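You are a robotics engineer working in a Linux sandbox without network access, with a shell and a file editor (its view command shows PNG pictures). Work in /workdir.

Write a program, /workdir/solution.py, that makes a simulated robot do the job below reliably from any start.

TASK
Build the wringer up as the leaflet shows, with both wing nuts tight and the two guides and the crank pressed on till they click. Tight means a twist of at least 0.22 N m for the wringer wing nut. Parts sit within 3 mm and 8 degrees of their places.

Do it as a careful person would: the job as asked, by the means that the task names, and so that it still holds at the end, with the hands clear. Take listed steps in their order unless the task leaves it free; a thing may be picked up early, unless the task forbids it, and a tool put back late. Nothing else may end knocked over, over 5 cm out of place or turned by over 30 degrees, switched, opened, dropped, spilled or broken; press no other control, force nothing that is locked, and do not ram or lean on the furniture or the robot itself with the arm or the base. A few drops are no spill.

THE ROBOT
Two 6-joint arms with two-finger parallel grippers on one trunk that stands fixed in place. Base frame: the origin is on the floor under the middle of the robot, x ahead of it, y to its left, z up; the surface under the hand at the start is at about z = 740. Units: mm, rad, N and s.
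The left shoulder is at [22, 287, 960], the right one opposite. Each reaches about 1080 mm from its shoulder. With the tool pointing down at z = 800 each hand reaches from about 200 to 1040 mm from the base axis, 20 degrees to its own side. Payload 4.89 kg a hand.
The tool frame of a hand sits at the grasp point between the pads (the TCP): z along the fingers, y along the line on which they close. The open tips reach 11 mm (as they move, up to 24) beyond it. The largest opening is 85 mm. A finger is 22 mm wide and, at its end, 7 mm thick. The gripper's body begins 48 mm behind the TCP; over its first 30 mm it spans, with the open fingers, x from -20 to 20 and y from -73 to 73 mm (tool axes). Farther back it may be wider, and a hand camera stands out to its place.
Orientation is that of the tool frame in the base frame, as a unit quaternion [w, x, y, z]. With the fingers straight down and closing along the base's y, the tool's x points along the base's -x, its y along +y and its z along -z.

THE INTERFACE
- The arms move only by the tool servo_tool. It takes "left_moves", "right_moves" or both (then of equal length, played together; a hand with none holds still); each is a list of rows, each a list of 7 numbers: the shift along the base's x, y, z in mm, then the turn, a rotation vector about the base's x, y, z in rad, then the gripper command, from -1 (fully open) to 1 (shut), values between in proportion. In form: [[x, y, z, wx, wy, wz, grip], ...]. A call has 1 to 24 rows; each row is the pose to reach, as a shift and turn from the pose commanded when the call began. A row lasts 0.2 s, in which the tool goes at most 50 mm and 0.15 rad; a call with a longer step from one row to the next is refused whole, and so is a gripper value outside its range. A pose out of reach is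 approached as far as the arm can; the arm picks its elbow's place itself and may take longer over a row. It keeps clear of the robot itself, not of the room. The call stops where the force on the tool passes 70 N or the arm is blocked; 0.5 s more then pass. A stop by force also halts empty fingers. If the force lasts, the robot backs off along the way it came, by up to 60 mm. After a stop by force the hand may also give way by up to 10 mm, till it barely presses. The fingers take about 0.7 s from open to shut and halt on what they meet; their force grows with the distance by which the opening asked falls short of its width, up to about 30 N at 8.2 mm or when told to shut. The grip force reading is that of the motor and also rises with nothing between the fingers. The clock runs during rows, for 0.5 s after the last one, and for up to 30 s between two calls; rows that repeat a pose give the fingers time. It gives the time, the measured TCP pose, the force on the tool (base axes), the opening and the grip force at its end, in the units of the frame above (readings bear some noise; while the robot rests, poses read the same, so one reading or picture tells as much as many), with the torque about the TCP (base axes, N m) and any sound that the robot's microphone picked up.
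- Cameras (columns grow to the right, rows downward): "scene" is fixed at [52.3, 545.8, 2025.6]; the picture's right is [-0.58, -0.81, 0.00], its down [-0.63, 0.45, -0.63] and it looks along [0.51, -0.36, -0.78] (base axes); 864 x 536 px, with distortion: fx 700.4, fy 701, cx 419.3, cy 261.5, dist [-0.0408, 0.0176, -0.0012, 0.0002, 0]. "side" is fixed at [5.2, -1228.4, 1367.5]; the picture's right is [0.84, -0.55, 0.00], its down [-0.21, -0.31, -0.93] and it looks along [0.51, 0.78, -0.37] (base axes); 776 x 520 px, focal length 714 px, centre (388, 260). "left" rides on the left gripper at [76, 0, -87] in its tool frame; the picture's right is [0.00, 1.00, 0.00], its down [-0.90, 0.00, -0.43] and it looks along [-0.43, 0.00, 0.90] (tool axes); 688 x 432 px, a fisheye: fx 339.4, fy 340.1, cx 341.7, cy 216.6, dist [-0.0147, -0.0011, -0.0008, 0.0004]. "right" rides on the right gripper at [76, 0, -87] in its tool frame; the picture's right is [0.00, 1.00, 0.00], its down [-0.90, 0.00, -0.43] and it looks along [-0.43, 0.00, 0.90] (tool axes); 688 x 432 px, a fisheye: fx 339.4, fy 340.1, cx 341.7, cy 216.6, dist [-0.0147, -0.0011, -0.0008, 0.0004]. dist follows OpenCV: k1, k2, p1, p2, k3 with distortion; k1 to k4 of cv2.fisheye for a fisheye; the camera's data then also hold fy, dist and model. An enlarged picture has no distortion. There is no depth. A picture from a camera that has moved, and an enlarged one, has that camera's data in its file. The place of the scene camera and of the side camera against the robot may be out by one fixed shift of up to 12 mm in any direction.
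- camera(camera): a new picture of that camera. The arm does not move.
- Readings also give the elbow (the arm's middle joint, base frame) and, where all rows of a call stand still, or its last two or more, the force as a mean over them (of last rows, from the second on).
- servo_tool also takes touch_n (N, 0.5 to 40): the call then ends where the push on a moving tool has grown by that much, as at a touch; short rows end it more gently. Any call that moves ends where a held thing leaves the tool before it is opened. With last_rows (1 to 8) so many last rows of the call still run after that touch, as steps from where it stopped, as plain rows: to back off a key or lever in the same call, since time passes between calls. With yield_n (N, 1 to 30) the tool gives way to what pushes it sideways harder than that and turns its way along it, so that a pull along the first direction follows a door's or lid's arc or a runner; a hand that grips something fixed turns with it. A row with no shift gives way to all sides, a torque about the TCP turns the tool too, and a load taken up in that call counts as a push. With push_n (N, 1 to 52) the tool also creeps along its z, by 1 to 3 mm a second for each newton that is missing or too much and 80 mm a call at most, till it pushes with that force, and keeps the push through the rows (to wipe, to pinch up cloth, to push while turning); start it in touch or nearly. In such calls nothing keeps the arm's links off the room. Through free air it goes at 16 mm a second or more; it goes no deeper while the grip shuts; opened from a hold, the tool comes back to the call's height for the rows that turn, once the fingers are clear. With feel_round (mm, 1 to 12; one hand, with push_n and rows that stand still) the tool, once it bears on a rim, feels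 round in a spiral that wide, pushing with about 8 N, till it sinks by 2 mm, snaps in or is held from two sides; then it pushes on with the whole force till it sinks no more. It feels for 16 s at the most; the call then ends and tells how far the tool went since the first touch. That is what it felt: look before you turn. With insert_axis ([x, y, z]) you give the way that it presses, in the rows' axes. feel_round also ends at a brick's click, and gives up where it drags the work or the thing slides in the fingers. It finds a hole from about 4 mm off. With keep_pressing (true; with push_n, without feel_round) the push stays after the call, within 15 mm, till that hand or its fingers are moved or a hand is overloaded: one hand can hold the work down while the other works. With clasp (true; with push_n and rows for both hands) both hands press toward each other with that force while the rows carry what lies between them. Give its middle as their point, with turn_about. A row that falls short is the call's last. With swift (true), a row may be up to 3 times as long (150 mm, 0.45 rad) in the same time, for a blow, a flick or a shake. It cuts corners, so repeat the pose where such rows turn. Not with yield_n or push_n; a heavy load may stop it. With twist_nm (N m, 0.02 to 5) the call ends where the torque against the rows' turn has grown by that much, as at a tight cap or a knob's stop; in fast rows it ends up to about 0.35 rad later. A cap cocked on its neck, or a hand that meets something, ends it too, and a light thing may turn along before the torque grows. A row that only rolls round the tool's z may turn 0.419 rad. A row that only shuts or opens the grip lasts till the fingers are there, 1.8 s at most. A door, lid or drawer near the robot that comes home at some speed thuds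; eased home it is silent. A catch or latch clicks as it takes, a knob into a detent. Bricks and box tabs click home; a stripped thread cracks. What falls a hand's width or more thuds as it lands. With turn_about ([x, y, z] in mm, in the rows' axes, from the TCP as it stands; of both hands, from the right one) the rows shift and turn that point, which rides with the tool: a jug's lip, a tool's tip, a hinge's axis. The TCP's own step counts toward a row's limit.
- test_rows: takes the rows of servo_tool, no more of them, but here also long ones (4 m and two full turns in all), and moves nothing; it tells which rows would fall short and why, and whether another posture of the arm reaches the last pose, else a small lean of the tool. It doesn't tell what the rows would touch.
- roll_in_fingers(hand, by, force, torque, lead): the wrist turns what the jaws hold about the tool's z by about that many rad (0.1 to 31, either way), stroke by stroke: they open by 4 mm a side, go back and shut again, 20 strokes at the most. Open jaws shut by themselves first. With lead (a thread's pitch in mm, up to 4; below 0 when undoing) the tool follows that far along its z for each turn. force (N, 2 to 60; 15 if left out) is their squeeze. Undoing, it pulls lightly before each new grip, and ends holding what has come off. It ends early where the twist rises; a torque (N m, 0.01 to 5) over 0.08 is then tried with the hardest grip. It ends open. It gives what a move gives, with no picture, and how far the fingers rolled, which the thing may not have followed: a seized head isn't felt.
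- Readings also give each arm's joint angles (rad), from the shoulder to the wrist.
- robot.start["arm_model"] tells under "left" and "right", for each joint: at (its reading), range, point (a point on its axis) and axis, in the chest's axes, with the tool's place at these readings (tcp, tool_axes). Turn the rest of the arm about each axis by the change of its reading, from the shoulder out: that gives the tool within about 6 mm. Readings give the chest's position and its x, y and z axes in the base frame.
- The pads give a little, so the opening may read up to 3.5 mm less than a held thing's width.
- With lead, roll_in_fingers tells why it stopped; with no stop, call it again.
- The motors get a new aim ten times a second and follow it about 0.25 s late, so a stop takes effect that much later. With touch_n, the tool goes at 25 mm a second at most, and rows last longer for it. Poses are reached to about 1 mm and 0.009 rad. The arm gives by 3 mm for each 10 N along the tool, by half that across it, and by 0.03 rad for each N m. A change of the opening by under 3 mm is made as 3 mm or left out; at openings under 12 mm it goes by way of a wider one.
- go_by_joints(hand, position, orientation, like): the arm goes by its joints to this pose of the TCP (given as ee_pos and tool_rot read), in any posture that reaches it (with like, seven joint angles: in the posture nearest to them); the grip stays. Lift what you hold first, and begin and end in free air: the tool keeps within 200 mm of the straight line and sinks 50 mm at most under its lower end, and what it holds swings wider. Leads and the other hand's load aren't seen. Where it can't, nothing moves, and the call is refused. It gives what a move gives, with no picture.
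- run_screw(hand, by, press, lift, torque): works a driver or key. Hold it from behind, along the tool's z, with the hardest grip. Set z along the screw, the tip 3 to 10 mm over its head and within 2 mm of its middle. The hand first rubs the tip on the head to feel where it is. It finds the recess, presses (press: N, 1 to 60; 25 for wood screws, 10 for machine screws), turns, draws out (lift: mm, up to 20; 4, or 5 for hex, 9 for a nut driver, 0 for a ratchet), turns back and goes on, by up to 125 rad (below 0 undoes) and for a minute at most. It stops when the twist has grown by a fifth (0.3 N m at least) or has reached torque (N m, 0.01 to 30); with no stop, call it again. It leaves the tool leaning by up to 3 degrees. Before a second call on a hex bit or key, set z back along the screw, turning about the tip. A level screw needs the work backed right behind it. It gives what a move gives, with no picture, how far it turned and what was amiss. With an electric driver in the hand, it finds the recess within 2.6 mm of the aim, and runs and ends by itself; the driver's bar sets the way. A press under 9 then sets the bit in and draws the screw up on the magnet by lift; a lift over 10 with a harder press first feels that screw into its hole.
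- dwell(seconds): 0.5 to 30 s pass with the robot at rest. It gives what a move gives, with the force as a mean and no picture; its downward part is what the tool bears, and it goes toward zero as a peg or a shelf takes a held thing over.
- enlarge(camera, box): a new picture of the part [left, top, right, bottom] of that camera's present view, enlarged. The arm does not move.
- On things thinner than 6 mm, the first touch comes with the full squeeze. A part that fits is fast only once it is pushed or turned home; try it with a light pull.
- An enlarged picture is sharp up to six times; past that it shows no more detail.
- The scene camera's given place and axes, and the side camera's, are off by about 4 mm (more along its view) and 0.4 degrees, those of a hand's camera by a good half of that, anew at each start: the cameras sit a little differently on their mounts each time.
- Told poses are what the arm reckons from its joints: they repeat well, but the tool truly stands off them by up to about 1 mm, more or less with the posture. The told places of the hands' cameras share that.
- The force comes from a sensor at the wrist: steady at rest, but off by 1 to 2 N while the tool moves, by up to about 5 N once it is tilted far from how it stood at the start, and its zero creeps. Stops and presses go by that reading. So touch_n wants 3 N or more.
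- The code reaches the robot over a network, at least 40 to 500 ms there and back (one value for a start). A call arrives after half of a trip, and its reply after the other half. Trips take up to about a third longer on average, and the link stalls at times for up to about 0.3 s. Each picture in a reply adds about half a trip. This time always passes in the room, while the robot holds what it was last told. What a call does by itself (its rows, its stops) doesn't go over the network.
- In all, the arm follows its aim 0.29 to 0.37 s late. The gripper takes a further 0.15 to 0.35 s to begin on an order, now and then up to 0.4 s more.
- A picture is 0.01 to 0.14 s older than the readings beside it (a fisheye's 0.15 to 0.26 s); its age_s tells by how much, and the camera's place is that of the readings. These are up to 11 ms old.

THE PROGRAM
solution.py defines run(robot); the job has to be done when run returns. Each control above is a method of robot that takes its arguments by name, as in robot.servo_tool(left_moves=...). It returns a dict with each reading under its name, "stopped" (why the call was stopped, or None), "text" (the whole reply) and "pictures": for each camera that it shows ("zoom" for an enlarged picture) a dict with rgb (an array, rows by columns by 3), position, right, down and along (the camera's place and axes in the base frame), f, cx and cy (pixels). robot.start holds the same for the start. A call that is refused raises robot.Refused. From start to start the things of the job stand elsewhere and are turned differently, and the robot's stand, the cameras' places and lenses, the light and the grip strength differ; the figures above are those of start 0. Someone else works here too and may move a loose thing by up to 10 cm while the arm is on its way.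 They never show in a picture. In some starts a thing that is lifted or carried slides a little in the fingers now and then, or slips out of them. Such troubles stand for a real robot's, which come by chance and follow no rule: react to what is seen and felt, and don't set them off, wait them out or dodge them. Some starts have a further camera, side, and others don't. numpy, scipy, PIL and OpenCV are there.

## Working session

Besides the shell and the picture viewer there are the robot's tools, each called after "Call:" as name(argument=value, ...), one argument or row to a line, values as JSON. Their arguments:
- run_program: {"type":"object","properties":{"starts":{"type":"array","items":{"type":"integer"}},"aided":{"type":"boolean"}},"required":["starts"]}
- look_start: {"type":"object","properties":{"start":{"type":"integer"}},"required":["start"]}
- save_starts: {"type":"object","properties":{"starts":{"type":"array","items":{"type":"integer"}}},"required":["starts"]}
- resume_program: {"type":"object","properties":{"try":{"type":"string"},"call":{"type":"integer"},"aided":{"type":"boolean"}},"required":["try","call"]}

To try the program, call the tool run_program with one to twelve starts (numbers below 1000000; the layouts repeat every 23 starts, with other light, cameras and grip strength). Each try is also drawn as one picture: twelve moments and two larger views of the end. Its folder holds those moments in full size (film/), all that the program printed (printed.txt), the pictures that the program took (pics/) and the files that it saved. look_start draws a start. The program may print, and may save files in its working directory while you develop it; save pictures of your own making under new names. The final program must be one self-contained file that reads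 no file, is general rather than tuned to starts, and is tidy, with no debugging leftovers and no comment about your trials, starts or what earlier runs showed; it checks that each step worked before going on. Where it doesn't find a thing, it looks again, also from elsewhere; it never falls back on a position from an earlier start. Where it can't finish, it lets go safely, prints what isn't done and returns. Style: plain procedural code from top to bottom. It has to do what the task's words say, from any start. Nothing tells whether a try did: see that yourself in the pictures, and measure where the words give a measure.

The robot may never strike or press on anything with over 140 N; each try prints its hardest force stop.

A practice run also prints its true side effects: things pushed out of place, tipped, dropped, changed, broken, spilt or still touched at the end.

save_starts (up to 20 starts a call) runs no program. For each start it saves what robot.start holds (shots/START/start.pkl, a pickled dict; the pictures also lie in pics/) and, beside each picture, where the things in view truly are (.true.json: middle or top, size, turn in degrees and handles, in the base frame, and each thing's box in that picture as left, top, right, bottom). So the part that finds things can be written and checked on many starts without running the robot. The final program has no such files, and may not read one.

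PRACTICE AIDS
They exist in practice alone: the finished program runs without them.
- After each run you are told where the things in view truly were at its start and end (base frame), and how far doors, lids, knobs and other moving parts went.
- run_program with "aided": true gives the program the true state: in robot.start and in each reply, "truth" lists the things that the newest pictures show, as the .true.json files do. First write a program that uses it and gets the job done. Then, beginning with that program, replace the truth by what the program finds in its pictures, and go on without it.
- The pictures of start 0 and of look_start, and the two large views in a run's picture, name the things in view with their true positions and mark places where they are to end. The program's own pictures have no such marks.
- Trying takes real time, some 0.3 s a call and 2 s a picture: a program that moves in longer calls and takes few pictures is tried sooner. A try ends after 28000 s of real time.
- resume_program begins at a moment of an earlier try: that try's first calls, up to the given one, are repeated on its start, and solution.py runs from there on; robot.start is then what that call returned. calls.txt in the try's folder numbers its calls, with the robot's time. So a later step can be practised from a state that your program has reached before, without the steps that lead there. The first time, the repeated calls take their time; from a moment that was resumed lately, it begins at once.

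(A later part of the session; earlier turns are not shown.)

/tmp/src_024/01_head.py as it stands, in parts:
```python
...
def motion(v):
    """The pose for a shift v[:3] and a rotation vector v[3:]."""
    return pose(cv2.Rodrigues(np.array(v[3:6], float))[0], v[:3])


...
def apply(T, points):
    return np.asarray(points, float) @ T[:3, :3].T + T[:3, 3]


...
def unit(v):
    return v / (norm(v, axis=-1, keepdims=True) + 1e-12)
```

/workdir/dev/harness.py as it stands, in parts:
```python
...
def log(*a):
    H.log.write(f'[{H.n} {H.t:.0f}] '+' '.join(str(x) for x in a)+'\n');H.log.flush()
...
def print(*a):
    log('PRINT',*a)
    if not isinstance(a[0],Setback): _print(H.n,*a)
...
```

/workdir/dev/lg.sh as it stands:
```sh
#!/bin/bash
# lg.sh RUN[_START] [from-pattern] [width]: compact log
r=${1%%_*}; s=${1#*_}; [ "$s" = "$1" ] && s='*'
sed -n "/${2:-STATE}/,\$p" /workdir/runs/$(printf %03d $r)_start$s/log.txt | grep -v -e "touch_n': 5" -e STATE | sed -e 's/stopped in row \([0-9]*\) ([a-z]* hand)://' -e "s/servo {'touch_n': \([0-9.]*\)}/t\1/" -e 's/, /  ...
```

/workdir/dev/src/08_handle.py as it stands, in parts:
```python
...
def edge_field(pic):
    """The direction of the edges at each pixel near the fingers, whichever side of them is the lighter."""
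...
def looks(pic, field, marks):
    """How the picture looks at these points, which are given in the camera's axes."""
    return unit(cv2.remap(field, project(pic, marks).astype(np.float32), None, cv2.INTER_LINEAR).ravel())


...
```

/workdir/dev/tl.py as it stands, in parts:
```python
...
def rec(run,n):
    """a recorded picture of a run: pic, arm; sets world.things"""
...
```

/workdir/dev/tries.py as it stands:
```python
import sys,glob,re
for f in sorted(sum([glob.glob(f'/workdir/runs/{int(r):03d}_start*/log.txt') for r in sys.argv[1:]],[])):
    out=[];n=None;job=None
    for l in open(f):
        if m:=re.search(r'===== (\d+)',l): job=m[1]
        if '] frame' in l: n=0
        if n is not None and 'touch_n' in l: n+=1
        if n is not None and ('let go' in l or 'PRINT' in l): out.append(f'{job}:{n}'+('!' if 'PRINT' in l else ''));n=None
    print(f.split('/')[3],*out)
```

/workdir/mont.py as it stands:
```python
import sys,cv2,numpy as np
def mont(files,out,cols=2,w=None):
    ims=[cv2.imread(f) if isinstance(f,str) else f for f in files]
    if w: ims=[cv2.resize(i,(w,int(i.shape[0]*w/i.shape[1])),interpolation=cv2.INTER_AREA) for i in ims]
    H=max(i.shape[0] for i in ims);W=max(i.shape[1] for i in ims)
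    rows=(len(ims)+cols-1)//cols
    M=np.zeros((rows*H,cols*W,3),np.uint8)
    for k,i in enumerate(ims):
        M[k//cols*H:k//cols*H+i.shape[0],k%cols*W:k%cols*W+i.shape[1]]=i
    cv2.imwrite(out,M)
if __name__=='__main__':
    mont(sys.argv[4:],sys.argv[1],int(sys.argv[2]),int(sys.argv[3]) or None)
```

View /workdir/pics/m1.png

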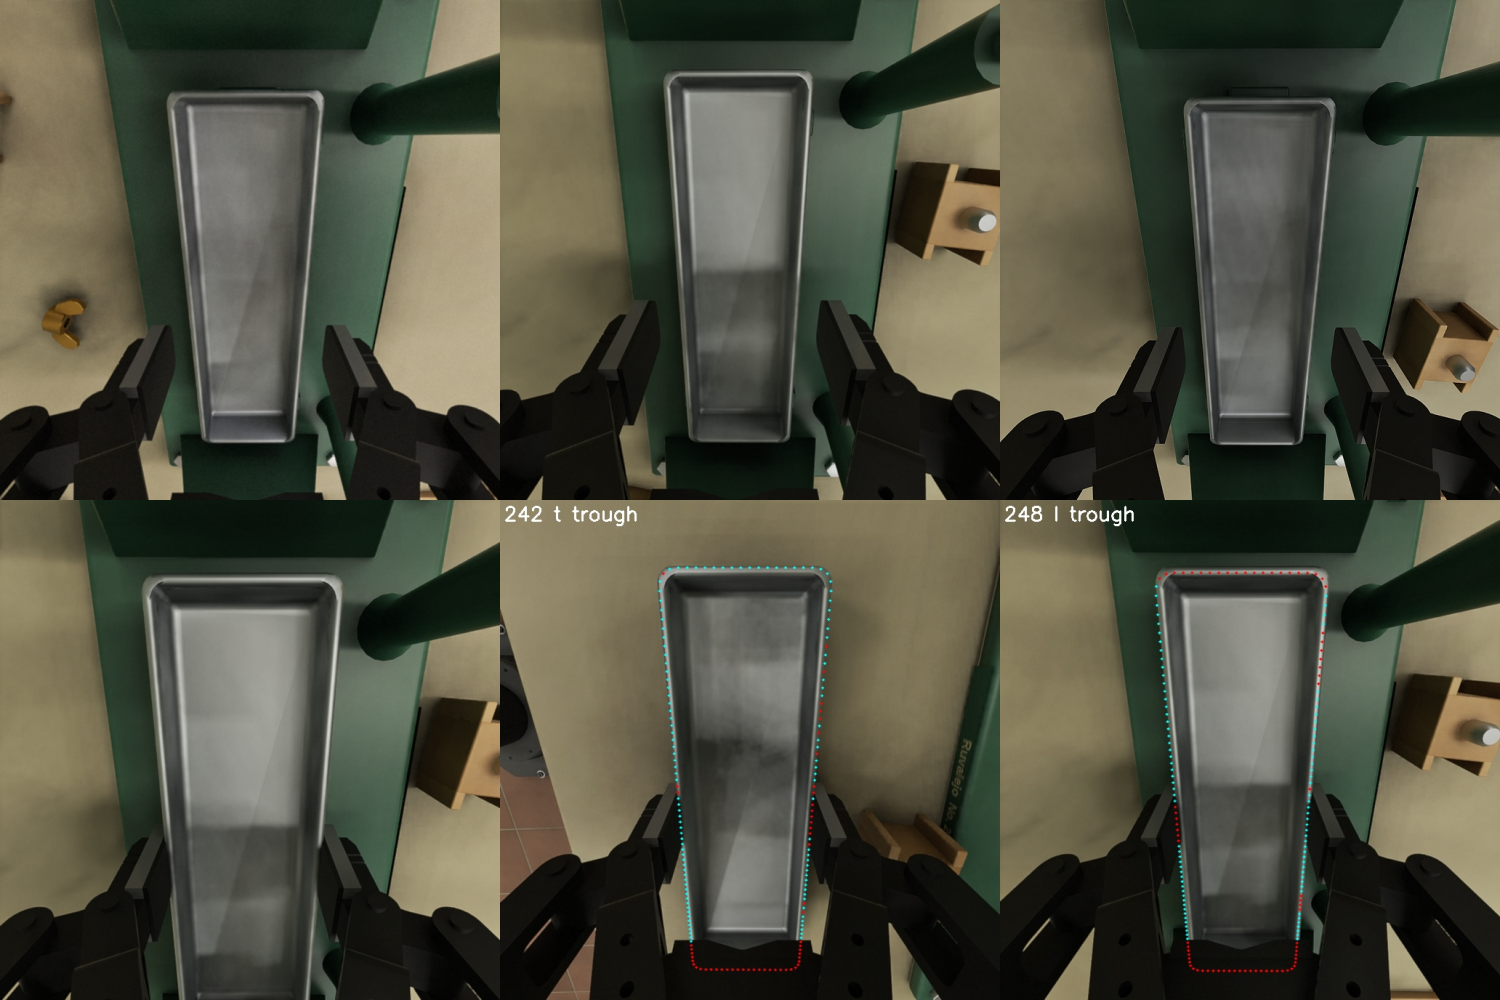

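```bash
cd /workdir; dev/lg.sh 27_27 '===== 0' 120 | sed '/===== 1/,$d' | grep -v -e PICK -e PRINT -e missing | head -22; dev/lg.sh 27_27 '===== 0' 120 | sed '/===== 1/,$d' | grep shut | tr '\n' ' '; python3 mont.py pics/m2.png 4 400 $(ls runs/027_start27/v00[7-9]*_m.jpg | head -8)
```

```text
69 ===== 0 trough
75 measure wing nut 0.92 [1. 0.99] [2.03 -1.83 0. 0. -0. -0.08] true [-0.1 -1.2 -0.2]
77 measure wing nut 0.93 [1. 0.99] [0.01 -0.28 0. -0. 0. 0.86] true [-0.2 -1.4 -0.2]
79 shut 9.9
84 measure wing nut 0.69 [1. 0.99] [4.9 -1.91 -0. 0. -0. 0.35] true [0.7 -1.3 0.8]
86 measure wing nut 0.76 [1. 1.] [0.32 -0.24 -0. 0. -0. 0.77] true [0.9 -1.4 0.8]
88 shut 9.9
94 recognise ['wing nut'] 0.9 ('wing nut' ([832. -120. 748.]) ([0.6 -0.8 0.8]) ([0.33 0.95 0.])) 
94 measure wing nut 0.38 [1. 1.] [4.58 0.66 -0.05 16.47 9.47 -0.57] true [0.6 -0.8 0.8]
98 measure wing nut 0.89 [1. 0.99] [-0.1 -0.04 -0. -0. -0. -0.56] true [0.5 -0.9 0.8]
100 measure wing nut 0.96 [1. 0.99] [-0.19 0.48 0. 0. 0. 0.79] true [0.3 -0.4 0.8]
102 shut 9.9
107 measure wing nut 0.89 [1. 1.] [4.19 0.16 -0. -0. -0. -1.13] true [0.5 -1.4 0.8]
109 measure wing nut 0.96 [1. 0.99] [0.03 0.09 -0. -0. -0. 0.34] true [0.5 -1.2 0.8]
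111 shut 9.9
116 measure wing nut 0.86 [1. 1.] [3.55 -0.01 -0. -0. -0. 0.53] true [0.1 -1.2 0.8]
118 measure wing nut 0.9 [1. 0.91] [0.65 -1.03 -0. 0. 0. 0.77] true [0.6 -2.1 0.8]
120 shut 9.9
125 measure wing nut 0.85 [1. 1.] [2.67 2.65 -0. -0. -0. 0.02] true [0.3 -1.4 0.8]
127 measure wing nut 0.91 [1. 0.92] [-0.15 -0.59 -0. -0. -0. 0.79] true [0.1 -1.9 0.8]
129 shut 9.9
135 measure wing nut 0.9 [1. 0.99] [2.48 2.44 -0. 0. 0. -0.16] true [-0.4 -1.5 0.8]
79 shut 9.9 88 shut 9.9 102 shut 9.9 111 shut 9.9 120 shut 9.9 129 shut 9.9 139 shut 9.9 148 shut 9.9 157 shut 9.9 166 shut 10.3 182 shut 9.9 197 shut 9.9 206 shut 9.9 218 shut 15.2 241 shut 54.7 
```

View /workdir/pics/m2.png

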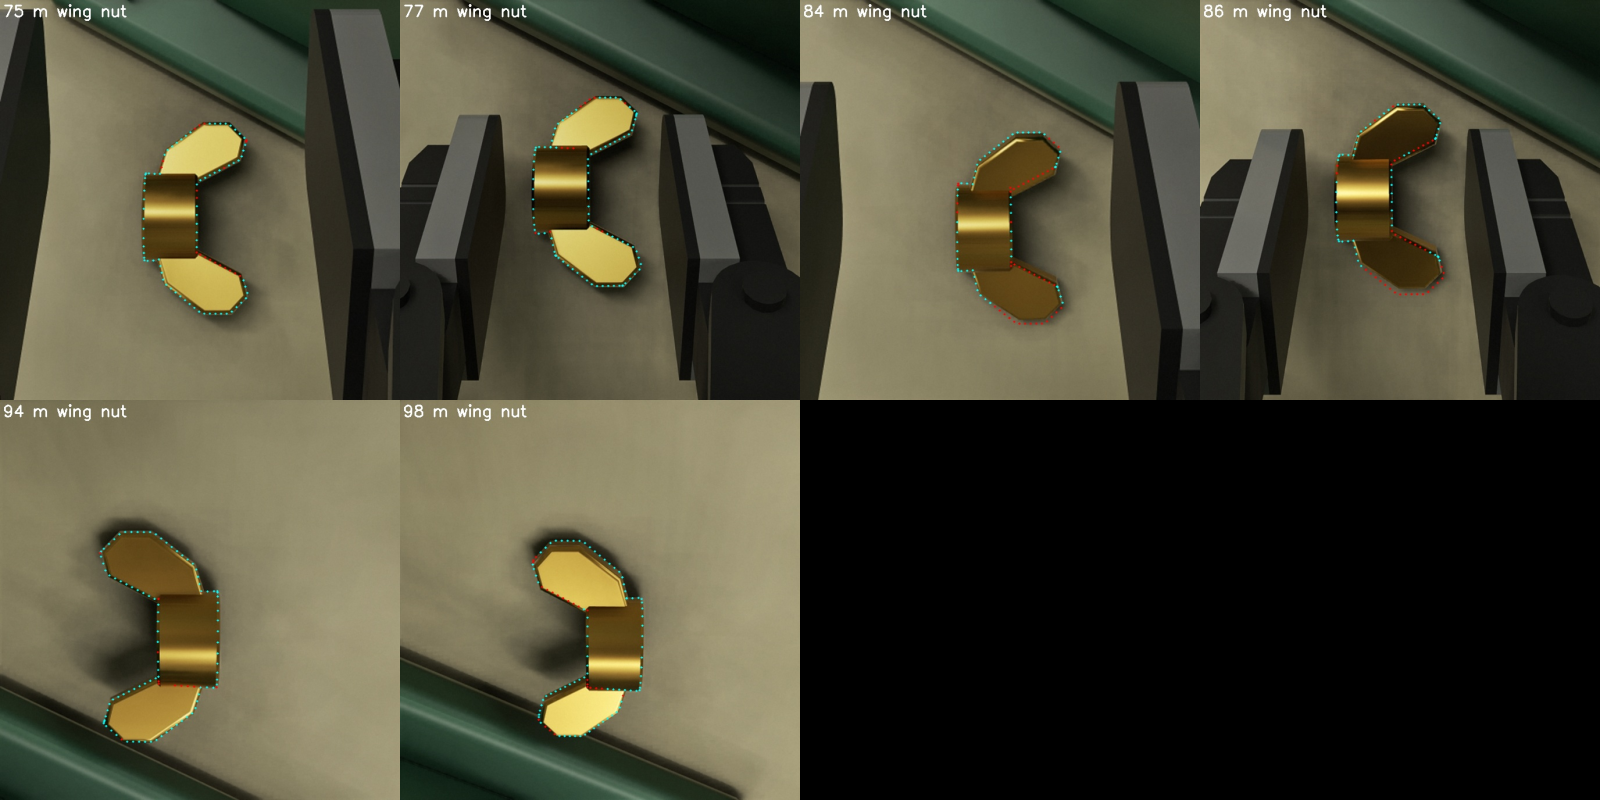

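```bash
cd /workdir; dev/lg.sh 24_63 '===== 0' 110 | sed '/===== 1/,$d' | awk '/PICK/{p=($0~/trough/)} p' | grep -v -e missing -e recogn -e shut -e seat | grep -v 'load.*\[0. 0. 0. 0. 0. 0.\]' | head -40; cat runs/027*/log.txt runs/024*/log.txt | grep '\] load ' | sed 's/.*\] load //' | python3 -c "
import sys,re,collections
d=collections.defaultdict(list)
for l in sys.stdin:
    m=re.match(r'([a-z ]+) ([-0-9.]+) ',l);d[m[1]].append(float(m[2]))
for k,v in d.items(): print(k,len(v),sorted(v)[:8])"
```

```text
82 PICK trough [716. -162. 752.] right 0.5 k 0 [[0.0 0.0 -87.0] [0.0 -0.0 77.0]]
87 measure trough 0.99 [1. 0.97] [-0.99 -0.97 -0. 0. 0. -1.26] true [-1. -1.3 -0.1]
89 measure trough 0.79 [1. 0.95] [0.04 0.04 -0. 0. 0. -0.22] true [-1. -1.2 -0.1]
92 take 0.7 [0.14 -0.31 -0.1 -0.03 -0. -0.11] w 55.4 true [-0.9 -1.1 -0.1]
99 frame 0.81 [0.36 0.35 0.06] [-0. -0. 0.02]
101 t6 [849.6 -100.6 782.7] F [-0.2 -0.4 0.3] M [0.01 -0.04 0.02] w 55.4 TOUCH
104 t6 [850.9 -101.4 779.8] F [-1.1 -0.4 1.1] M [0.18 0.01 -0.02] w 55.0 TOUCH
106 t6 [850.8 -101.3 779.8] F [-0.1 -0.2 0.2] M [0.06 -0.02 0.0] w 55.0 TOUCH
108 t6 [850.8 -101.4 779.7] F [-0.6 -0.1 0.1] M [0.17 -0.02 0.01] w 55.0 TOUCH
111 t6 [850.1 -100.4 779.7] F [-0.1 0.0 0.0] M [0.09 0.0 0.03] w 55.0 TOUCH
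113 t6 [850.1 -100.4 779.7] F [-0.3 0.1 0.6] M [0.11 -0.02 0.04] w 55.0 TOUCH
115 t6 [850.1 -100.3 779.7] F [-0.8 -0.5 0.9] M [0.11 -0.04 0.01] w 55.0 TOUCH
116 load trough 0.29 [1. 0.97] [0. -0. -0.75 0. 0. 0.] w 55.0 F [-0.8 -0.5 0.9] true [0.4 0.5 0.2]
118 t6 [849.1 -100.5 779.6] F [0.9 -0.3 -0.1] M [0.13 0.08 -0.01] w 55.0 TOUCH
121 t6 [848.9 -100.9 782.5] F [-0.6 0.1 0.9] M [0.12 0.04 0.03] w 55.0 TOUCH
124 t6 [849.2 -102.4 782.0] F [0.6 -0.7 -0.5] M [0.04 0.01 -0.03] w 55.0 TOUCH
127 t6 [850.0 -102.0 779.3] F [-0.4 -0.4 0.8] M [-0.02 -0.06 0.01] w 55.0 TOUCH
128 load trough 0.26 [1. 0.97] [0. -0. -0.75 0. 0. 0.] w 55.0 F [-0.4 -0.4 0.8] true [0.3 0.8 0.6]
130 t6 [850.7 -100.6 780.0] F [-1.6 0.3 -0.5] M [-0.04 0.19 0.17] w 55.0 TOUCH
131 load trough 0.23 [1. 0.98] [0. 0. 1. 0. 0. 0.] w 55.0 F [-1.6 0.3 -0.5] true [0. 0.3 -0.7]
133 t6 [851.9 -99.8 781.9] F [0.1 0.2 0.6] M [0.1 -0.05 -0.01] w 55.0 TOUCH
134 load trough 0.32 [1. 0.98] [-0.01 -0.01 -1.25 0. 0. 0.] w 55.0 F [0.1 0.2 0.6] true [0.3 0.2 0.4]
136 t6 [851.1 -99.1 779.3] F [-0.4 -0.4 1.6] M [-0.09 0.11 -0.03] w 55.0 TOUCH
137 load trough 0.38 [1. 0.99] [0.02 0.01 1.5 0. 0. 0.] w 55.0 F [-0.4 -0.4 1.6] true [0.5 0.9 -0.7]
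138 t6 [850.9 -99.4 779.2] F [-0.1 -0.1 0.9] M [0.12 0.02 0.03] w 55.0 TOUCH
140 t6 [851.0 -99.5 779.2] F [0.0 0.0 0.8] M [-0.06 0.05 0.02] w 55.0 TOUCH
143 t6 [849.3 -98.6 780.0] F [-0.2 -0.2 -0.7] M [0.04 -0.03 0.01] w 55.0 TOUCH
144 load trough 0.28 [1. 0.97] [0.02 -0. -2.5 0. 0. 0.] w 55.0 F [-0.2 -0.2 -0.7] true [0.6 1.1 0.5]
146 t6 [848.7 -99.2 778.8] F [0.0 -0.5 -0.1] M [0.05 0.02 0.02] w 55.0 TOUCH
149 t6 [848.5 -100.2 778.7] F [0.4 -0.5 0.2] M [0.12 -0.01 -0.03] w 55.0 TOUCH
152 t6 [848.4 -101.3 778.8] F [0.8 -0.1 2.0] M [-0.14 0.14 -0.08] w 55.0 TOUCH
155 t6 [848.4 -101.5 778.6] F [1.8 0.4 0.1] M [-0.01 0.0 -0.15] w 55.0 TOUCH
158 t6 [848.8 -102.0 778.8] F [-0.3 0.0 1.6] M [-0.17 -0.02 -0.04] w 55.0 TOUCH
161 t6 [848.9 -102.3 778.7] F [0.3 -0.1 0.5] M [0.01 0.09 -0.01] w 55.0 TOUCH
164 t6 [850.6 -102.6 778.4] F [-0.8 -0.5 1.3] M [-0.14 -0.01 -0.04] w 55.0 TOUCH
167 t6 [850.9 -101.7 778.4] F [-0.9 -0.5 0.7] M [0.08 0.01 0.09] w 55.0 TOUCH
168 PRINT the trough does not go in
169 servo {} [845.5 -104.1 1033.9] F [0.0 0.0 -0.1] M [0.01 0.01 0.0] w 0.0 heard: thud | the held thing left 
169 PRINT the trough slipped out of the fingers
212 PICK trough [629. -628. 752.] right 0.4 k 0 [[0.0 -0.0 -57.0] [0.0 -0.0 77.0]]
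guide 28 [0.52, 0.54, 0.57, 0.6, 0.62, 0.63, 0.63, 0.63]
trough 64 [0.2, 0.21, 0.22, 0.22, 0.23, 0.23, 0.23, 0.24]
axle block 32 [0.65, 0.72, 0.78, 0.82, 0.83, 0.84, 0.86, 0.87]
cream roller 11 [0.61, 0.62, 0.64, 0.64, 0.67, 0.68, 0.68, 0.72]
red roller 40 [0.5, 0.58, 0.65, 0.67, 0.69, 0.71, 0.71, 0.73]
pressure block 55 [0.37, 0.45, 0.45, 0.46, 0.46, 0.47, 0.47, 0.47]
spring 27 [0.39, 0.59, 0.62, 0.64, 0.67, 0.68, 0.68, 0.69]
crank 19 [0.3, 0.43, 0.44, 0.53, 0.56, 0.65, 0.67, 0.68]
yoke 15 [0.48, 0.56, 0.57, 0.59, 0.67, 0.67, 0.75, 0.79]
wing nut 34 [0.5, 0.58, 0.6, 0.61, 0.64, 0.65, 0.67, 0.68]
feed board 8 [0.59, 0.85, 0.86, 0.86, 0.88, 0.89, 0.89, 0.89]
```

```bash
cd /workdir; python3 dev/tries.py 27 | cut -c1-400; for s in 26 27 28 30 32; do dev/lg.sh 27_$s '===== 9' 110 | sed '/===== 10/,$d' | awk '/frame/{p=1} p' | grep -e ' t[0-9]* ' -e 'let go' | head -8; echo; done
```

```text
027_start24 0:2 1:1 2:2 3:1 4:1 5:2 6:1 7:1
027_start26 0:5 1:1 2:1 3:1 4:1 5:1 6:1 7:2 8:1 9:1 10:1 11:1 12:1 13:1 14:1 15:1
027_start27 0:2 1:2 2:1 3:1 4:1 5:1 6:1 7:1 8:1 9:1 10:1 11:3 12:1 13:1 14:1 15:1
027_start28 0:1 1:1 2:1 3:1 4:1 5:2 6:1 7:1 8:1 9:1 10:1
027_start30 0:6 1:1 2:1 3:1 4:30 5:4 6:1 7:1 8:1 9:1 10:1 11:2 12:1 13:1 14:1 15:1
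027_start32 0:1 1:1 2:1 3:1 4:1 5:1 6:2 7:1 8:1 9:6 10:1 11:1 12:1 13:1 14:1 15:1
027_start36
027_start37
027_start75
312 t6 [849.8 -139.9 969.8] F [-1.9 2.1 -1.7] M [-0.11 -0.18 0.2] w 30.0 TOUCH
313 let go yoke [0.14 -0.22 203.64] tilt [-0.1 0.1]

481 t6 [849.6 53.2 970.0] F [-0.2 0.3 -2.1] M [-0.12 0.03 -0.01] w 29.9 TOUCH
482 let go yoke [0.9 -0.39 203.78] tilt [0.1 -0.1]

325 t6 [850.4 -87.6 971.1] F [-1.2 3.8 -1.1] M [-0.44 -0.09 0.11] w 30.0 TOUCH
326 let go yoke [0.2 -0.4 203.8] tilt [-0.1 0.1]

436 t6 [850.5 50.8 969.8] F [-0.1 -0.9 -1.2] M [0.23 0.06 0.03] w 30.0 TOUCH
437 let go yoke [0.17 -0.3 203.82] tilt [0. -0.]

310 t6 [849.3 -42.3 993.4] F [0.7 -0.6 -2.6] M [-0.02 0.12 0.01] w 29.9 TOUCH
313 t6 [850.5 -42.6 993.4] F [0.6 -1.1 -2.8] M [-0.01 0.11 -0.02] w 29.9 TOUCH
316 t6 [850.0 -41.3 993.4] F [1.0 -0.8 -3.4] M [0.01 0.14 0.0] w 29.9 TOUCH
319 t6 [849.1 -41.5 993.5] F [1.0 -0.8 -2.8] M [0.03 0.16 -0.01] w 29.9 TOUCH
322 t6 [847.9 -41.7 993.4] F [0.8 -1.1 -1.7] M [0.23 0.2 0.01] w 29.9 TOUCH
325 t6 [848.9 -43.5 971.3] F [3.0 -4.0 -3.1] M [0.01 0.22 -0.06] w 29.9 TOUCH
326 let go yoke [-0.61 -2.07 203.48] tilt [-0.1 0.3]
```

```bash
cd /workdir; dev/lg.sh 27_30 '===== 4' 125 | sed '/===== 6/,$d' | grep -v -e missing -e shut | grep -v 'load.*\[0. 0. 0. 0. 0. 0.\]' | awk '/ t[0-9]+ /{n++; if(n>9&&n<29) next} {print}'; dev/lg.sh 27_30 '===== 4' 125 | grep -m3 load
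```

```text
177 ===== 4 red roller
177 PICK red roller [733. 380. 766.] left 1.1 k 0 [[-0.0 0.0 82.0] [0.0 0.0 -74.0]]
183 measure red roller 0.87 [1. 0.99] [-0.01 0.68 0. 0. -0. 0.02] true [0.7 0.5 0.]
185 measure red roller 0.92 [0.99 0.96] [0.05 0.71 -0. -0. 0. -0.02] true [0.7 1.2 0.]
188 take 0.85 [-0.46 -0.29 0. -0. 0. 0.01] w 39.5 true [0.8 1.2 0.]
195 frame 0.66 [0.04 -0.68 0.11] [-0. 0. 0.]
197 t6 [850.6 50.9 905.0] F [0.4 -0.2 -4.8] M [-0.01 0.05 0.01] w 39.5 TOUCH
199 t8 [850.5 49.6 896.1] F [-0.5 -1.0 -0.5] M [-0.01 -0.05 0.01] w 39.5 TOUCH
201 t11 [850.5 49.7 896.1] F [0.2 -0.4 -0.5] M [-0.32 0.08 0.02] w 39.5 TOUCH
203 t14 [850.7 49.8 896.1] F [0.7 -0.7 -0.5] M [0.4 0.08 0.02] w 39.5 TOUCH
205 t14 [850.4 49.7 896.0] F [0.5 -0.3 -0.7] M [0.19 0.13 0.02] w 39.5 TOUCH
208 t6 [851.3 51.0 897.6] F [0.5 -1.3 -4.1] M [0.11 0.21 -0.01] w 39.5 TOUCH
210 t8 [851.2 50.8 896.4] F [0.1 -0.8 -0.2] M [0.09 0.09 0.03] w 39.5 TOUCH
212 t11 [851.1 50.8 896.4] F [0.8 -0.8 -0.3] M [0.29 0.12 0.02] w 39.5 TOUCH
214 t14 [851.1 50.7 896.3] F [-0.3 -0.3 -0.8] M [0.0 0.1 0.02] w 39.5 TOUCH
258 t14 [850.4 49.2 895.4] F [0.5 -0.1 -1.2] M [-0.14 0.12 0.01] w 39.5 TOUCH
260 t14 [850.4 50.6 885.8] F [0.3 2.2 4.0] M [-0.28 0.15 -0.02] w 39.5 
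261 let go red roller [-0.03 -0.71 134.22] tilt [-0.2 -57.3]
263 seat red roller True 1 0.97 [0.99 0.99] true [-0.8 -1. -0.1]
263 ===== 5 pressure block
263 PICK pressure block [977. -166. 761.] right 4.6 k 0 [[15.0 -3.0 -12.0] [14.0 6.0 23.0] [-5.0 2.0 -19.0] [-5.0 -1.0 8.0]]
271 measure pressure block 0.9 [1. 0.9] [-0.3 -0.47 0. 0. -0. -0.22] true [1.2 0.6 0.6]
273 measure pressure block 0.89 [1. 0.88] [0.06 -0.16 0. 0. -0. 0.15] true [1.2 0.4 0.6]
276 take 0.9 [0.21 0.41 0.41 -0.18 0. -0.41] w 42.8 true [1.3 1. -0.4]
282 t3 [670.3 59.8 768.0] F [0.4 -0.2 1.9] M [0.03 0.06 0.01] w 42.8 TOUCH
283 let go pressure block [-184.67 3.73 -0.12] tilt [0.1 -0.1]
285 measure pressure block 0.85 [1. 0.89] [1.04 0.25 0. 0. -0. -0.09] true [1. 1.3 0.6]
285 PICK pressure block [666. 55. 761.] left 1.5 k 0 [[-5.0 2.0 -19.0] [-5.0 -1.0 8.0]]
293 measure pressure block 0.98 [1. 0.89] [-0.13 -1.16 0. -0. 0. 0.19] true [0.9 0.1 0.6]
295 measure pressure block 0.99 [1. 0.93] [0.13 -0.37 0. 0. 0. -0.09] true [1. -0.3 0.6]
298 take 0.97 [-0.2 0.77 0.18 0.27 0. -0.38] w 31.6 true [0.4 -0.2 -0.4]
302 frame 0.62 [0.55 -0.51 0.11] [-0. 0. -0.01]
304 t6 [852.0 168.8 936.3] F [0.2 0.6 1.5] M [-0.02 0.03 0.02] w 31.6 TOUCH
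306 t8 [852.1 168.8 936.3] F [0.4 0.1 1.0] M [-0.01 0.06 0.01] w 31.6 TOUCH
308 t11 [852.1 168.8 936.2] F [0.9 -0.4 -0.1] M [0.03 0.19 0.0] w 31.6 TOUCH
310 t14 [851.9 169.1 923.3] F [-0.9 0.4 7.5] M [0.0 0.16 0.03] w 31.6 
311 let go pressure block [0.63 119.11 140.3] tilt [-0. 0.3]
313 seat pressure block True 1 0.88 [0.49 0.72] true [0.2 1. 0.5]
194 load red roller 0.71 [0.98 0.92] [0. 0. 0. 0. 0. 0.] w 39.5 F [0.2 0.5 -4.] true [-0.4 -2. 0.1]
198 load red roller 0.58 [0.97 0.94] [0. 0. 0. 0. 0. 0.] w 39.5 F [0.4 -0.2 -4.8] true [0.3 -1.5 -0.7]
200 load red roller 0.5 [0.98 0.92] [0. 0. 0. 0. 0. 0.] w 39.5 F [-0.5 -1. -0.5] true [0.2 -1.7 -0.6]
```

```bash
cd /workdir/dev; cat > t18.py <<'E'
exec(open("tl.py").read())
import re
for d in sorted(glob.glob('/workdir/runs/02[47]_*')):
    run=(int(d[14:17]),int(d.split('start')[1]));last=''
    for l in open(d+'/log.txt'):
        m=re.match(r'\[(\d+) \d+\] (take|load) ',l)
        if not m: continue
        if m[2]=='load' and last=='take':
            try: pic,arm=rec(run,int(m[1]))
            except Exception as e: continue
            load=arm.load;field=edge_field(pic);up=pic.eye[2,:3];y=pic.eye[:3,:3].T@arm.tool[:3,1];side=unit(np.cross(y,up));c=apply(inv(pic.eye)@arm.tool,(0,0,15))
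            f=lambda d,e,a=0:load.look@looks(pic,field,(load.marks-c)@motion([0,0,0,*y*np.radians(a)])[:3,:3].T+c-d*up+e*side)
            z=f(0,0)
            if z<.55:
                b1=max((f(d,0),d) for d in np.arange(-5,14,.25));b2=max((f(d,e),d,e) for d in np.arange(-3,10,.5) for e in np.arange(-6,6.1,.5))
                b3=max((f(d,e,a),d,e,a) for d in b2[1]+np.arange(-2,2.1,.5) for e in np.arange(-4,4.1,.5) for a in np.arange(-4,4.1,.5))
                print(run,m[1],load.kind,np.array([z]),np.array(b1),np.array(b2),np.array(b3),l.split('true')[1].strip())
        last=m[2]
E
time python3 t18.py
```

```text
(24, 46) 394 spring [0.53] [0.59 0.25] [ 0.58 -0.5  -0.5 ] [ 0.59 -0.5  -0.5  -0.5 ] [ 0.7 -0.4  0.1]
(24, 48) 118 trough [0.53] [ 0.54 -0.25] [0.56 0.   0.5 ] [ 0.57 -0.5   0.5   0.5 ] [-1.   0.2 -0.4]
(24, 48) 363 pressure block [0.43] [0.85 2.75] [0.85 2.5  0.  ] [0.85 2.5  0.   0.5 ] [0.4 0.3 0.1]
(24, 48) 493 wing nut [0.49] [ 0.6 -0.5] [ 0.63  1.   -1.  ] [ 0.74  1.   -0.5   3.  ] [-1.4  0.6  1.2]
(24, 48) 515 wing nut [0.15] [0.78 1.25] [ 0.76  0.5  -0.5 ] [ 0.77  0.5  -0.5  -0.5 ] [ 0.5  1.1 -0. ]
(24, 48) 572 wing nut [-0.07] [0.72 2.75] [ 0.71  2.   -0.5 ] [ 0.71  2.   -0.5  -0.5 ] [1.2 0.4 0.1]
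(24, 48) 846 crank [0.42] [0.44 0.75] [ 0.47  9.   -4.  ] [ 0.53  7.5  -1.5   2.5 ] [-0.4 -1.  -0.3]
(24, 54) 174 trough [0.32] [ 0.34 -0.5 ] [ 0.35 -0.5   0.5 ] [ 0.4 -0.5  0.5  0.5] [-0.4  0.1 -0. ]
(24, 54) 648 pressure block [0.47] [0.76 2.5 ] [0.76 2.5  0.  ] [0.82 2.   0.   1.  ] [-0.8  1.3  0. ]
(24, 57) 235 trough [0.49] [0.49 0.  ] [0.54 0.   0.5 ] [0.54 0.   0.5  0.  ] [ 0.1 -1.1 -0.1]
(24, 62) 157 trough [0.46] [ 0.47 -0.25] [0.46 0.   0.  ] [ 0.5 -0.5  0.   0.5] [ 0.2 -0.1  0.3]
(24, 62) 347 pressure block [0.31] [0.54 4.25] [0.62 5.   1.  ] [ 0.73  5.5   0.   -3.5 ] [ 0.2 -0.8  1. ]
(24, 63) 98 trough [0.38] [ 0.4 -0.5] [ 0.42 -0.5   0.5 ] [ 0.51 -0.5   0.5   0.5 ] [ 0.6  1.1 -0.7]
(27, 24) 253 pressure block [0.33] [0.61 2.75] [0.64 3.   0.5 ] [ 0.74  3.5   0.   -3.  ] [ 1.2 -1.8  0.5]
(27, 26) 89 trough [0.32] [ 0.33 -0.5 ] [ 0.36 -1.    0.5 ] [ 0.48 -0.5   0.5   1.  ] [ 0.4 -0.5  0.1]
(27, 27) 224 wing nut [0.5] [ 0.5  -0.25] [0.5 0.  0. ] [ 0.5  0.   0.  -0.5] [-1.7 -0.6 -0.3]
(27, 27) 248 trough [0.25] [ 0.35 -1.  ] [ 0.44 -1.5   0.5 ] [ 0.46 -1.    0.5   0.5 ] [ 0.5  2.4 -0.4]
(27, 30) 91 trough [0.36] [ 0.48 -1.  ] [ 0.54 -1.5   0.5 ] [ 0.54 -1.    0.5   1.  ] [-0.3 -0.8  1. ]
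(27, 30) 433 yoke [0.48] [0.48 0.  ] [ 0.5 -0.5 -1. ] [ 0.5 -0.5 -1.   0. ] [0.6 0.6 0.8]
(27, 32) 106 trough [0.53] [0.53 0.  ] [0.59 0.   0.5 ] [0.59 0.   0.5  0.  ] [-0.6  0.4 -0.3]
(27, 32) 678 guide [0.54] [ 0.54 -0.25] [ 0.55 -1.    0.5 ] [ 0.56 -1.    0.5   0.5 ] [ 0.2 -0.1 -0.9]
(27, 36) 577 trough [0.48] [0.48 0.  ] [0.48 0.   0.  ] [0.48 0.   0.   0.  ] [ 0.1 -0.1  0.1]
(27, 37) 284 wing nut [0.04] [0.82 1.75] [0.82 2.5  0.5 ] [0.82 2.5  0.5  0.  ] [ 0.1 -1.1 -0.3]
(27, 37) 565 yoke [0.16] [0.67 5.25] [0.67 5.   0.  ] [ 0.67  4.5   0.   -0.5 ] [0.4 0.  1. ]
(27, 75) 123 guide [0.52] [ 0.53 -0.25] [ 0.52 -1.    0.5 ] [ 0.55 -1.    0.5   1.  ] [ 0.2  0.1 -0.8]
real	1m15.056s
user	1m14.600s
sys	0m0.649s
```

```bash
cd /workdir; dev/lg.sh 27_37 '===== 99' 260 | grep -B9 -A2 -e 'passed' -e '70 N' -e blocked -e leant | cut -c1-240 | head -30; echo; dev/lg.sh 27_37 '===== 99' 150 | grep -B16 'guide NOWAY' | grep -v missing; echo; dev/lg.sh 27_36 '===== 99' 150 | grep -m1 -B7 -A1 'nut NOWAY'
```

```text
93 PICK wing nut [736. -461. 748.] right 3.1 k 0 [[20.0 -23.0 -46.0] [-50.0 39.0 -28.0] [0.0 -0.0 -60.0] [-0.0 0.0 -8.0]]
98 measure wing nut 0.62 [1. 0.99] [-0.73 0.55 0. 0. -0. -6.79] true [0. 1.6 0.8]
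100 recognise ['wing nut'] 0.85 ('wing nut' ([736. -461. 748.]) ([-0.3 1.2 0.8]) ([-0.33 0.95 -0.])) 
100 measure wing nut 0.29 [1. 0.97] [0.86 0.28 -0.04 9.78 -16.31 8.55] true [-0.3 1.2 0.8]
101 PRINT the fingers met something on the way to the wing nut
101 PICK wing nut [736. -461. 748.] right 3.1 k 0 [[21.0 -22.0 -44.0] [-50.0 39.0 -28.0] [0.0 -0.0 -60.0] [-0.0 0.0 -8.0]]
104 measure wing nut 0.88 [1. 0.99] [-0.37 -0.05 -0. 0. -0. 0.2] true [-0.7 1.1 0.8]
106 measure wing nut 0.86 [1. 0.96] [0.07 0.01 0. -0. 0. -0.15] true [-0.6 1.2 0.8]
108 t3 [731.3 -450.9 764.1] F [0.1 -1.0 1.7] M [0.17 0.06 0.05] w 44.0 TOUCH
110 servo {} [731.5 -450.1 768.4] F [0.1 -0.8 0.6] M [0.16 0.04 0.01] w 0.0 the force on the tool passed its limit at 70 N (the readings are from after the stop); the commanded pose is now the measured one
110 shut 0.0
111 PRINT the fingers did not get the wing nut

1244 recognise ['spring' 'guide'] 0 None 
1260 recognise ['spring' 'guide'] 0 None 
1273 recognise ['spring' 'guide'] 0.61 ('guide' ([1193. -632. 751.]) ([242.7 -373.3 -5.3]) ([-0. 1. -0.06])) 
1273 RESULT guide NOWAY 1 3

315 measure wing nut 0.82 [1. 0.94] [0.22 -0.12 0. -0. -0. -0.23] true [-0.9 -0.9 0.8]
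317 t3 [712.8 -96.3 764.5] F [0.4 -0.4 2.6] M [0.11 0.17 0.04] w 44.8 TOUCH
319 shut 14.8
320 PRINT the fingers did not get the wing nut
320 PICK wing nut [723. -101. 748.] right 4.3 k 0 [[33.0 -19.0 153.0] [16.0 50.0 70.0] [0.0 0.0 64.0] [-0.0 -0.0 -1.0]]
324 recognise ['wing nut'] 0.75 ('wing nut' ([770. -95. 748.]) ([0. -0.9 -2.2]) ([-0.33 0.95 -0.])) 
324 PRINT the wing nut is not where it was
324 RESULT wing nut NOWAY 0 3
328 TRUE [([915.0 -413.0 748.0] 14.0 90) ([770.0 -94.0 750.0] -71.0 70)]
```

```bash
cd /workdir; dev/lg.sh 27_37 '===== 99' 150 | grep -v -e missing -e None | grep -B26 'guide NOWAY' | head -16; cat runs/027_start{36,37,75}/log.txt | grep -e DROP -e PICK -e SHOVE| python3 -c "
import sys,re
import numpy as np
d=None
for l in sys.stdin:
    m=re.match(r'\[\d+ \d+\] (\w+) ([a-z ]+) \[([^\]]*)\]',l);p=np.array(m[3].split(),float)
    if m[1]=='DROP': d=(m[2],p)
    elif d: print(d[0],int(d[1][2]-764),int(np.hypot(*(p-d[1])[:2])) if m[2]==d[0] else '?',end='; ');d=None"; echo; grep -h -B1 'slipped' runs/027_start{24,26,27,28,30,32}/log.txt | grep servo | cut -c1-100
```

```text
1034 PRINT the guide slipped out of the fingers
1060 recognise ['spring' 'guide'] 0.58 ('guide' ([1164. -610. 751.]) ([213.9 -350.8 -5.3]) ([-0. 1. -0.06])) 
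1065 recognise ['spring' 'guide'] 0.63 ('spring' ([824. 304. 749.]) ([115.4 443.8 -6.5]) ([-0. 1. -0.])) 
1066 recognise ['spring' 'guide'] 0.55 ('spring' ([695. 209. 754.]) ([-14.1 349.3 -1.9]) ([0.06 0.99 -0.16])) LEAN
1067 recognise ['spring' 'guide'] 0.65 ('guide' ([977. 438. 751.]) ([26.6 697.3 -5.3]) ([-0. 1. -0.06])) 
1105 recognise ['spring' 'guide'] 0.58 ('guide' ([1166. -616. 751.]) ([216.3 -357.1 -5.3]) ([-0. 1. -0.06])) 
1110 recognise ['spring' 'guide'] 0.64 ('spring' ([818. 296. 749.]) ([109.5 436.4 -6.6]) ([-0. 1. 0.])) 
1111 recognise ['spring' 'guide'] 0.58 ('spring' ([695. 207. 755.]) ([-13.6 346.7 -1.]) ([0.04 0.98 -0.18])) LEAN
1112 recognise ['spring' 'guide'] 0.65 ('guide' ([977. 433. 751.]) ([26.5 692. -5.3]) ([0. 1. -0.06])) 
1112 PICK guide [977. 433. 751.] left 6.3 k 0 [[6.0 -3.0 -24.0] [-3.0 -6.0 -113.0] [7.0 29.0 75.0] [-52.0 -43.0 28.0] [20.0 -3.0 -7.0] [20.0 -0.0 -1.0
1117 PRINT the guide is not where it was
1142 recognise ['spring' 'guide'] 0.61 ('guide' ([1176. -620. 751.]) ([226.4 -361.2 -5.3]) ([-0. 1. -0.06])) 
1147 recognise ['spring' 'guide'] 0.64 ('spring' ([819. 298. 749.]) ([110.2 438.3 -6.6]) ([-0. 1. 0.])) 
1148 recognise ['spring' 'guide'] 0.58 ('spring' ([696. 207. 755.]) ([-13.2 347.2 -1.3]) ([0.04 0.99 -0.16])) LEAN
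1149 recognise ['spring' 'guide'] 0.65 ('spring' ([978. 438. 749.]) ([269. 578.5 -6.6]) ([0. 1. 0.])) 
1189 recognise ['spring' 'guide'] 0.59 ('guide' ([1176. -620. 751.]) ([226.2 -360.8 -5.3]) ([-0. 1. -0.06])) 
wing nut 221 55; cream roller 127 14; pressure block 27 9; yoke 71 10; axle block 65 2; guide 24 20; pressure block 49 4; spring 168 3; wing nut 52 62; trough 22 2; crank 303 185; wing nut 41 1; red roller 34 0; feed board 20 1; crank 38 45; wing nut 35 0; axle block 81 2; axle block 65 1; trough 24 5; spring 40 4; cream roller 45 9; wing nut 28 37; yoke 34 7; guide 184 62; guide 23 14; pressure block 50 9; crank 59 38; yoke 44 5; spring 38 2; red roller 147 1; wing nut 63 2; guide 76 27; guide 34 899; spring 57 ?; guide 34 56; crank 48 41; 
[492 1209]    servo {'touch_n': 3} [649.0, -12.8, 771.9] F [-7.6, 3.4, 21.0] M [0.36, 0.47, 0.05] w 
```

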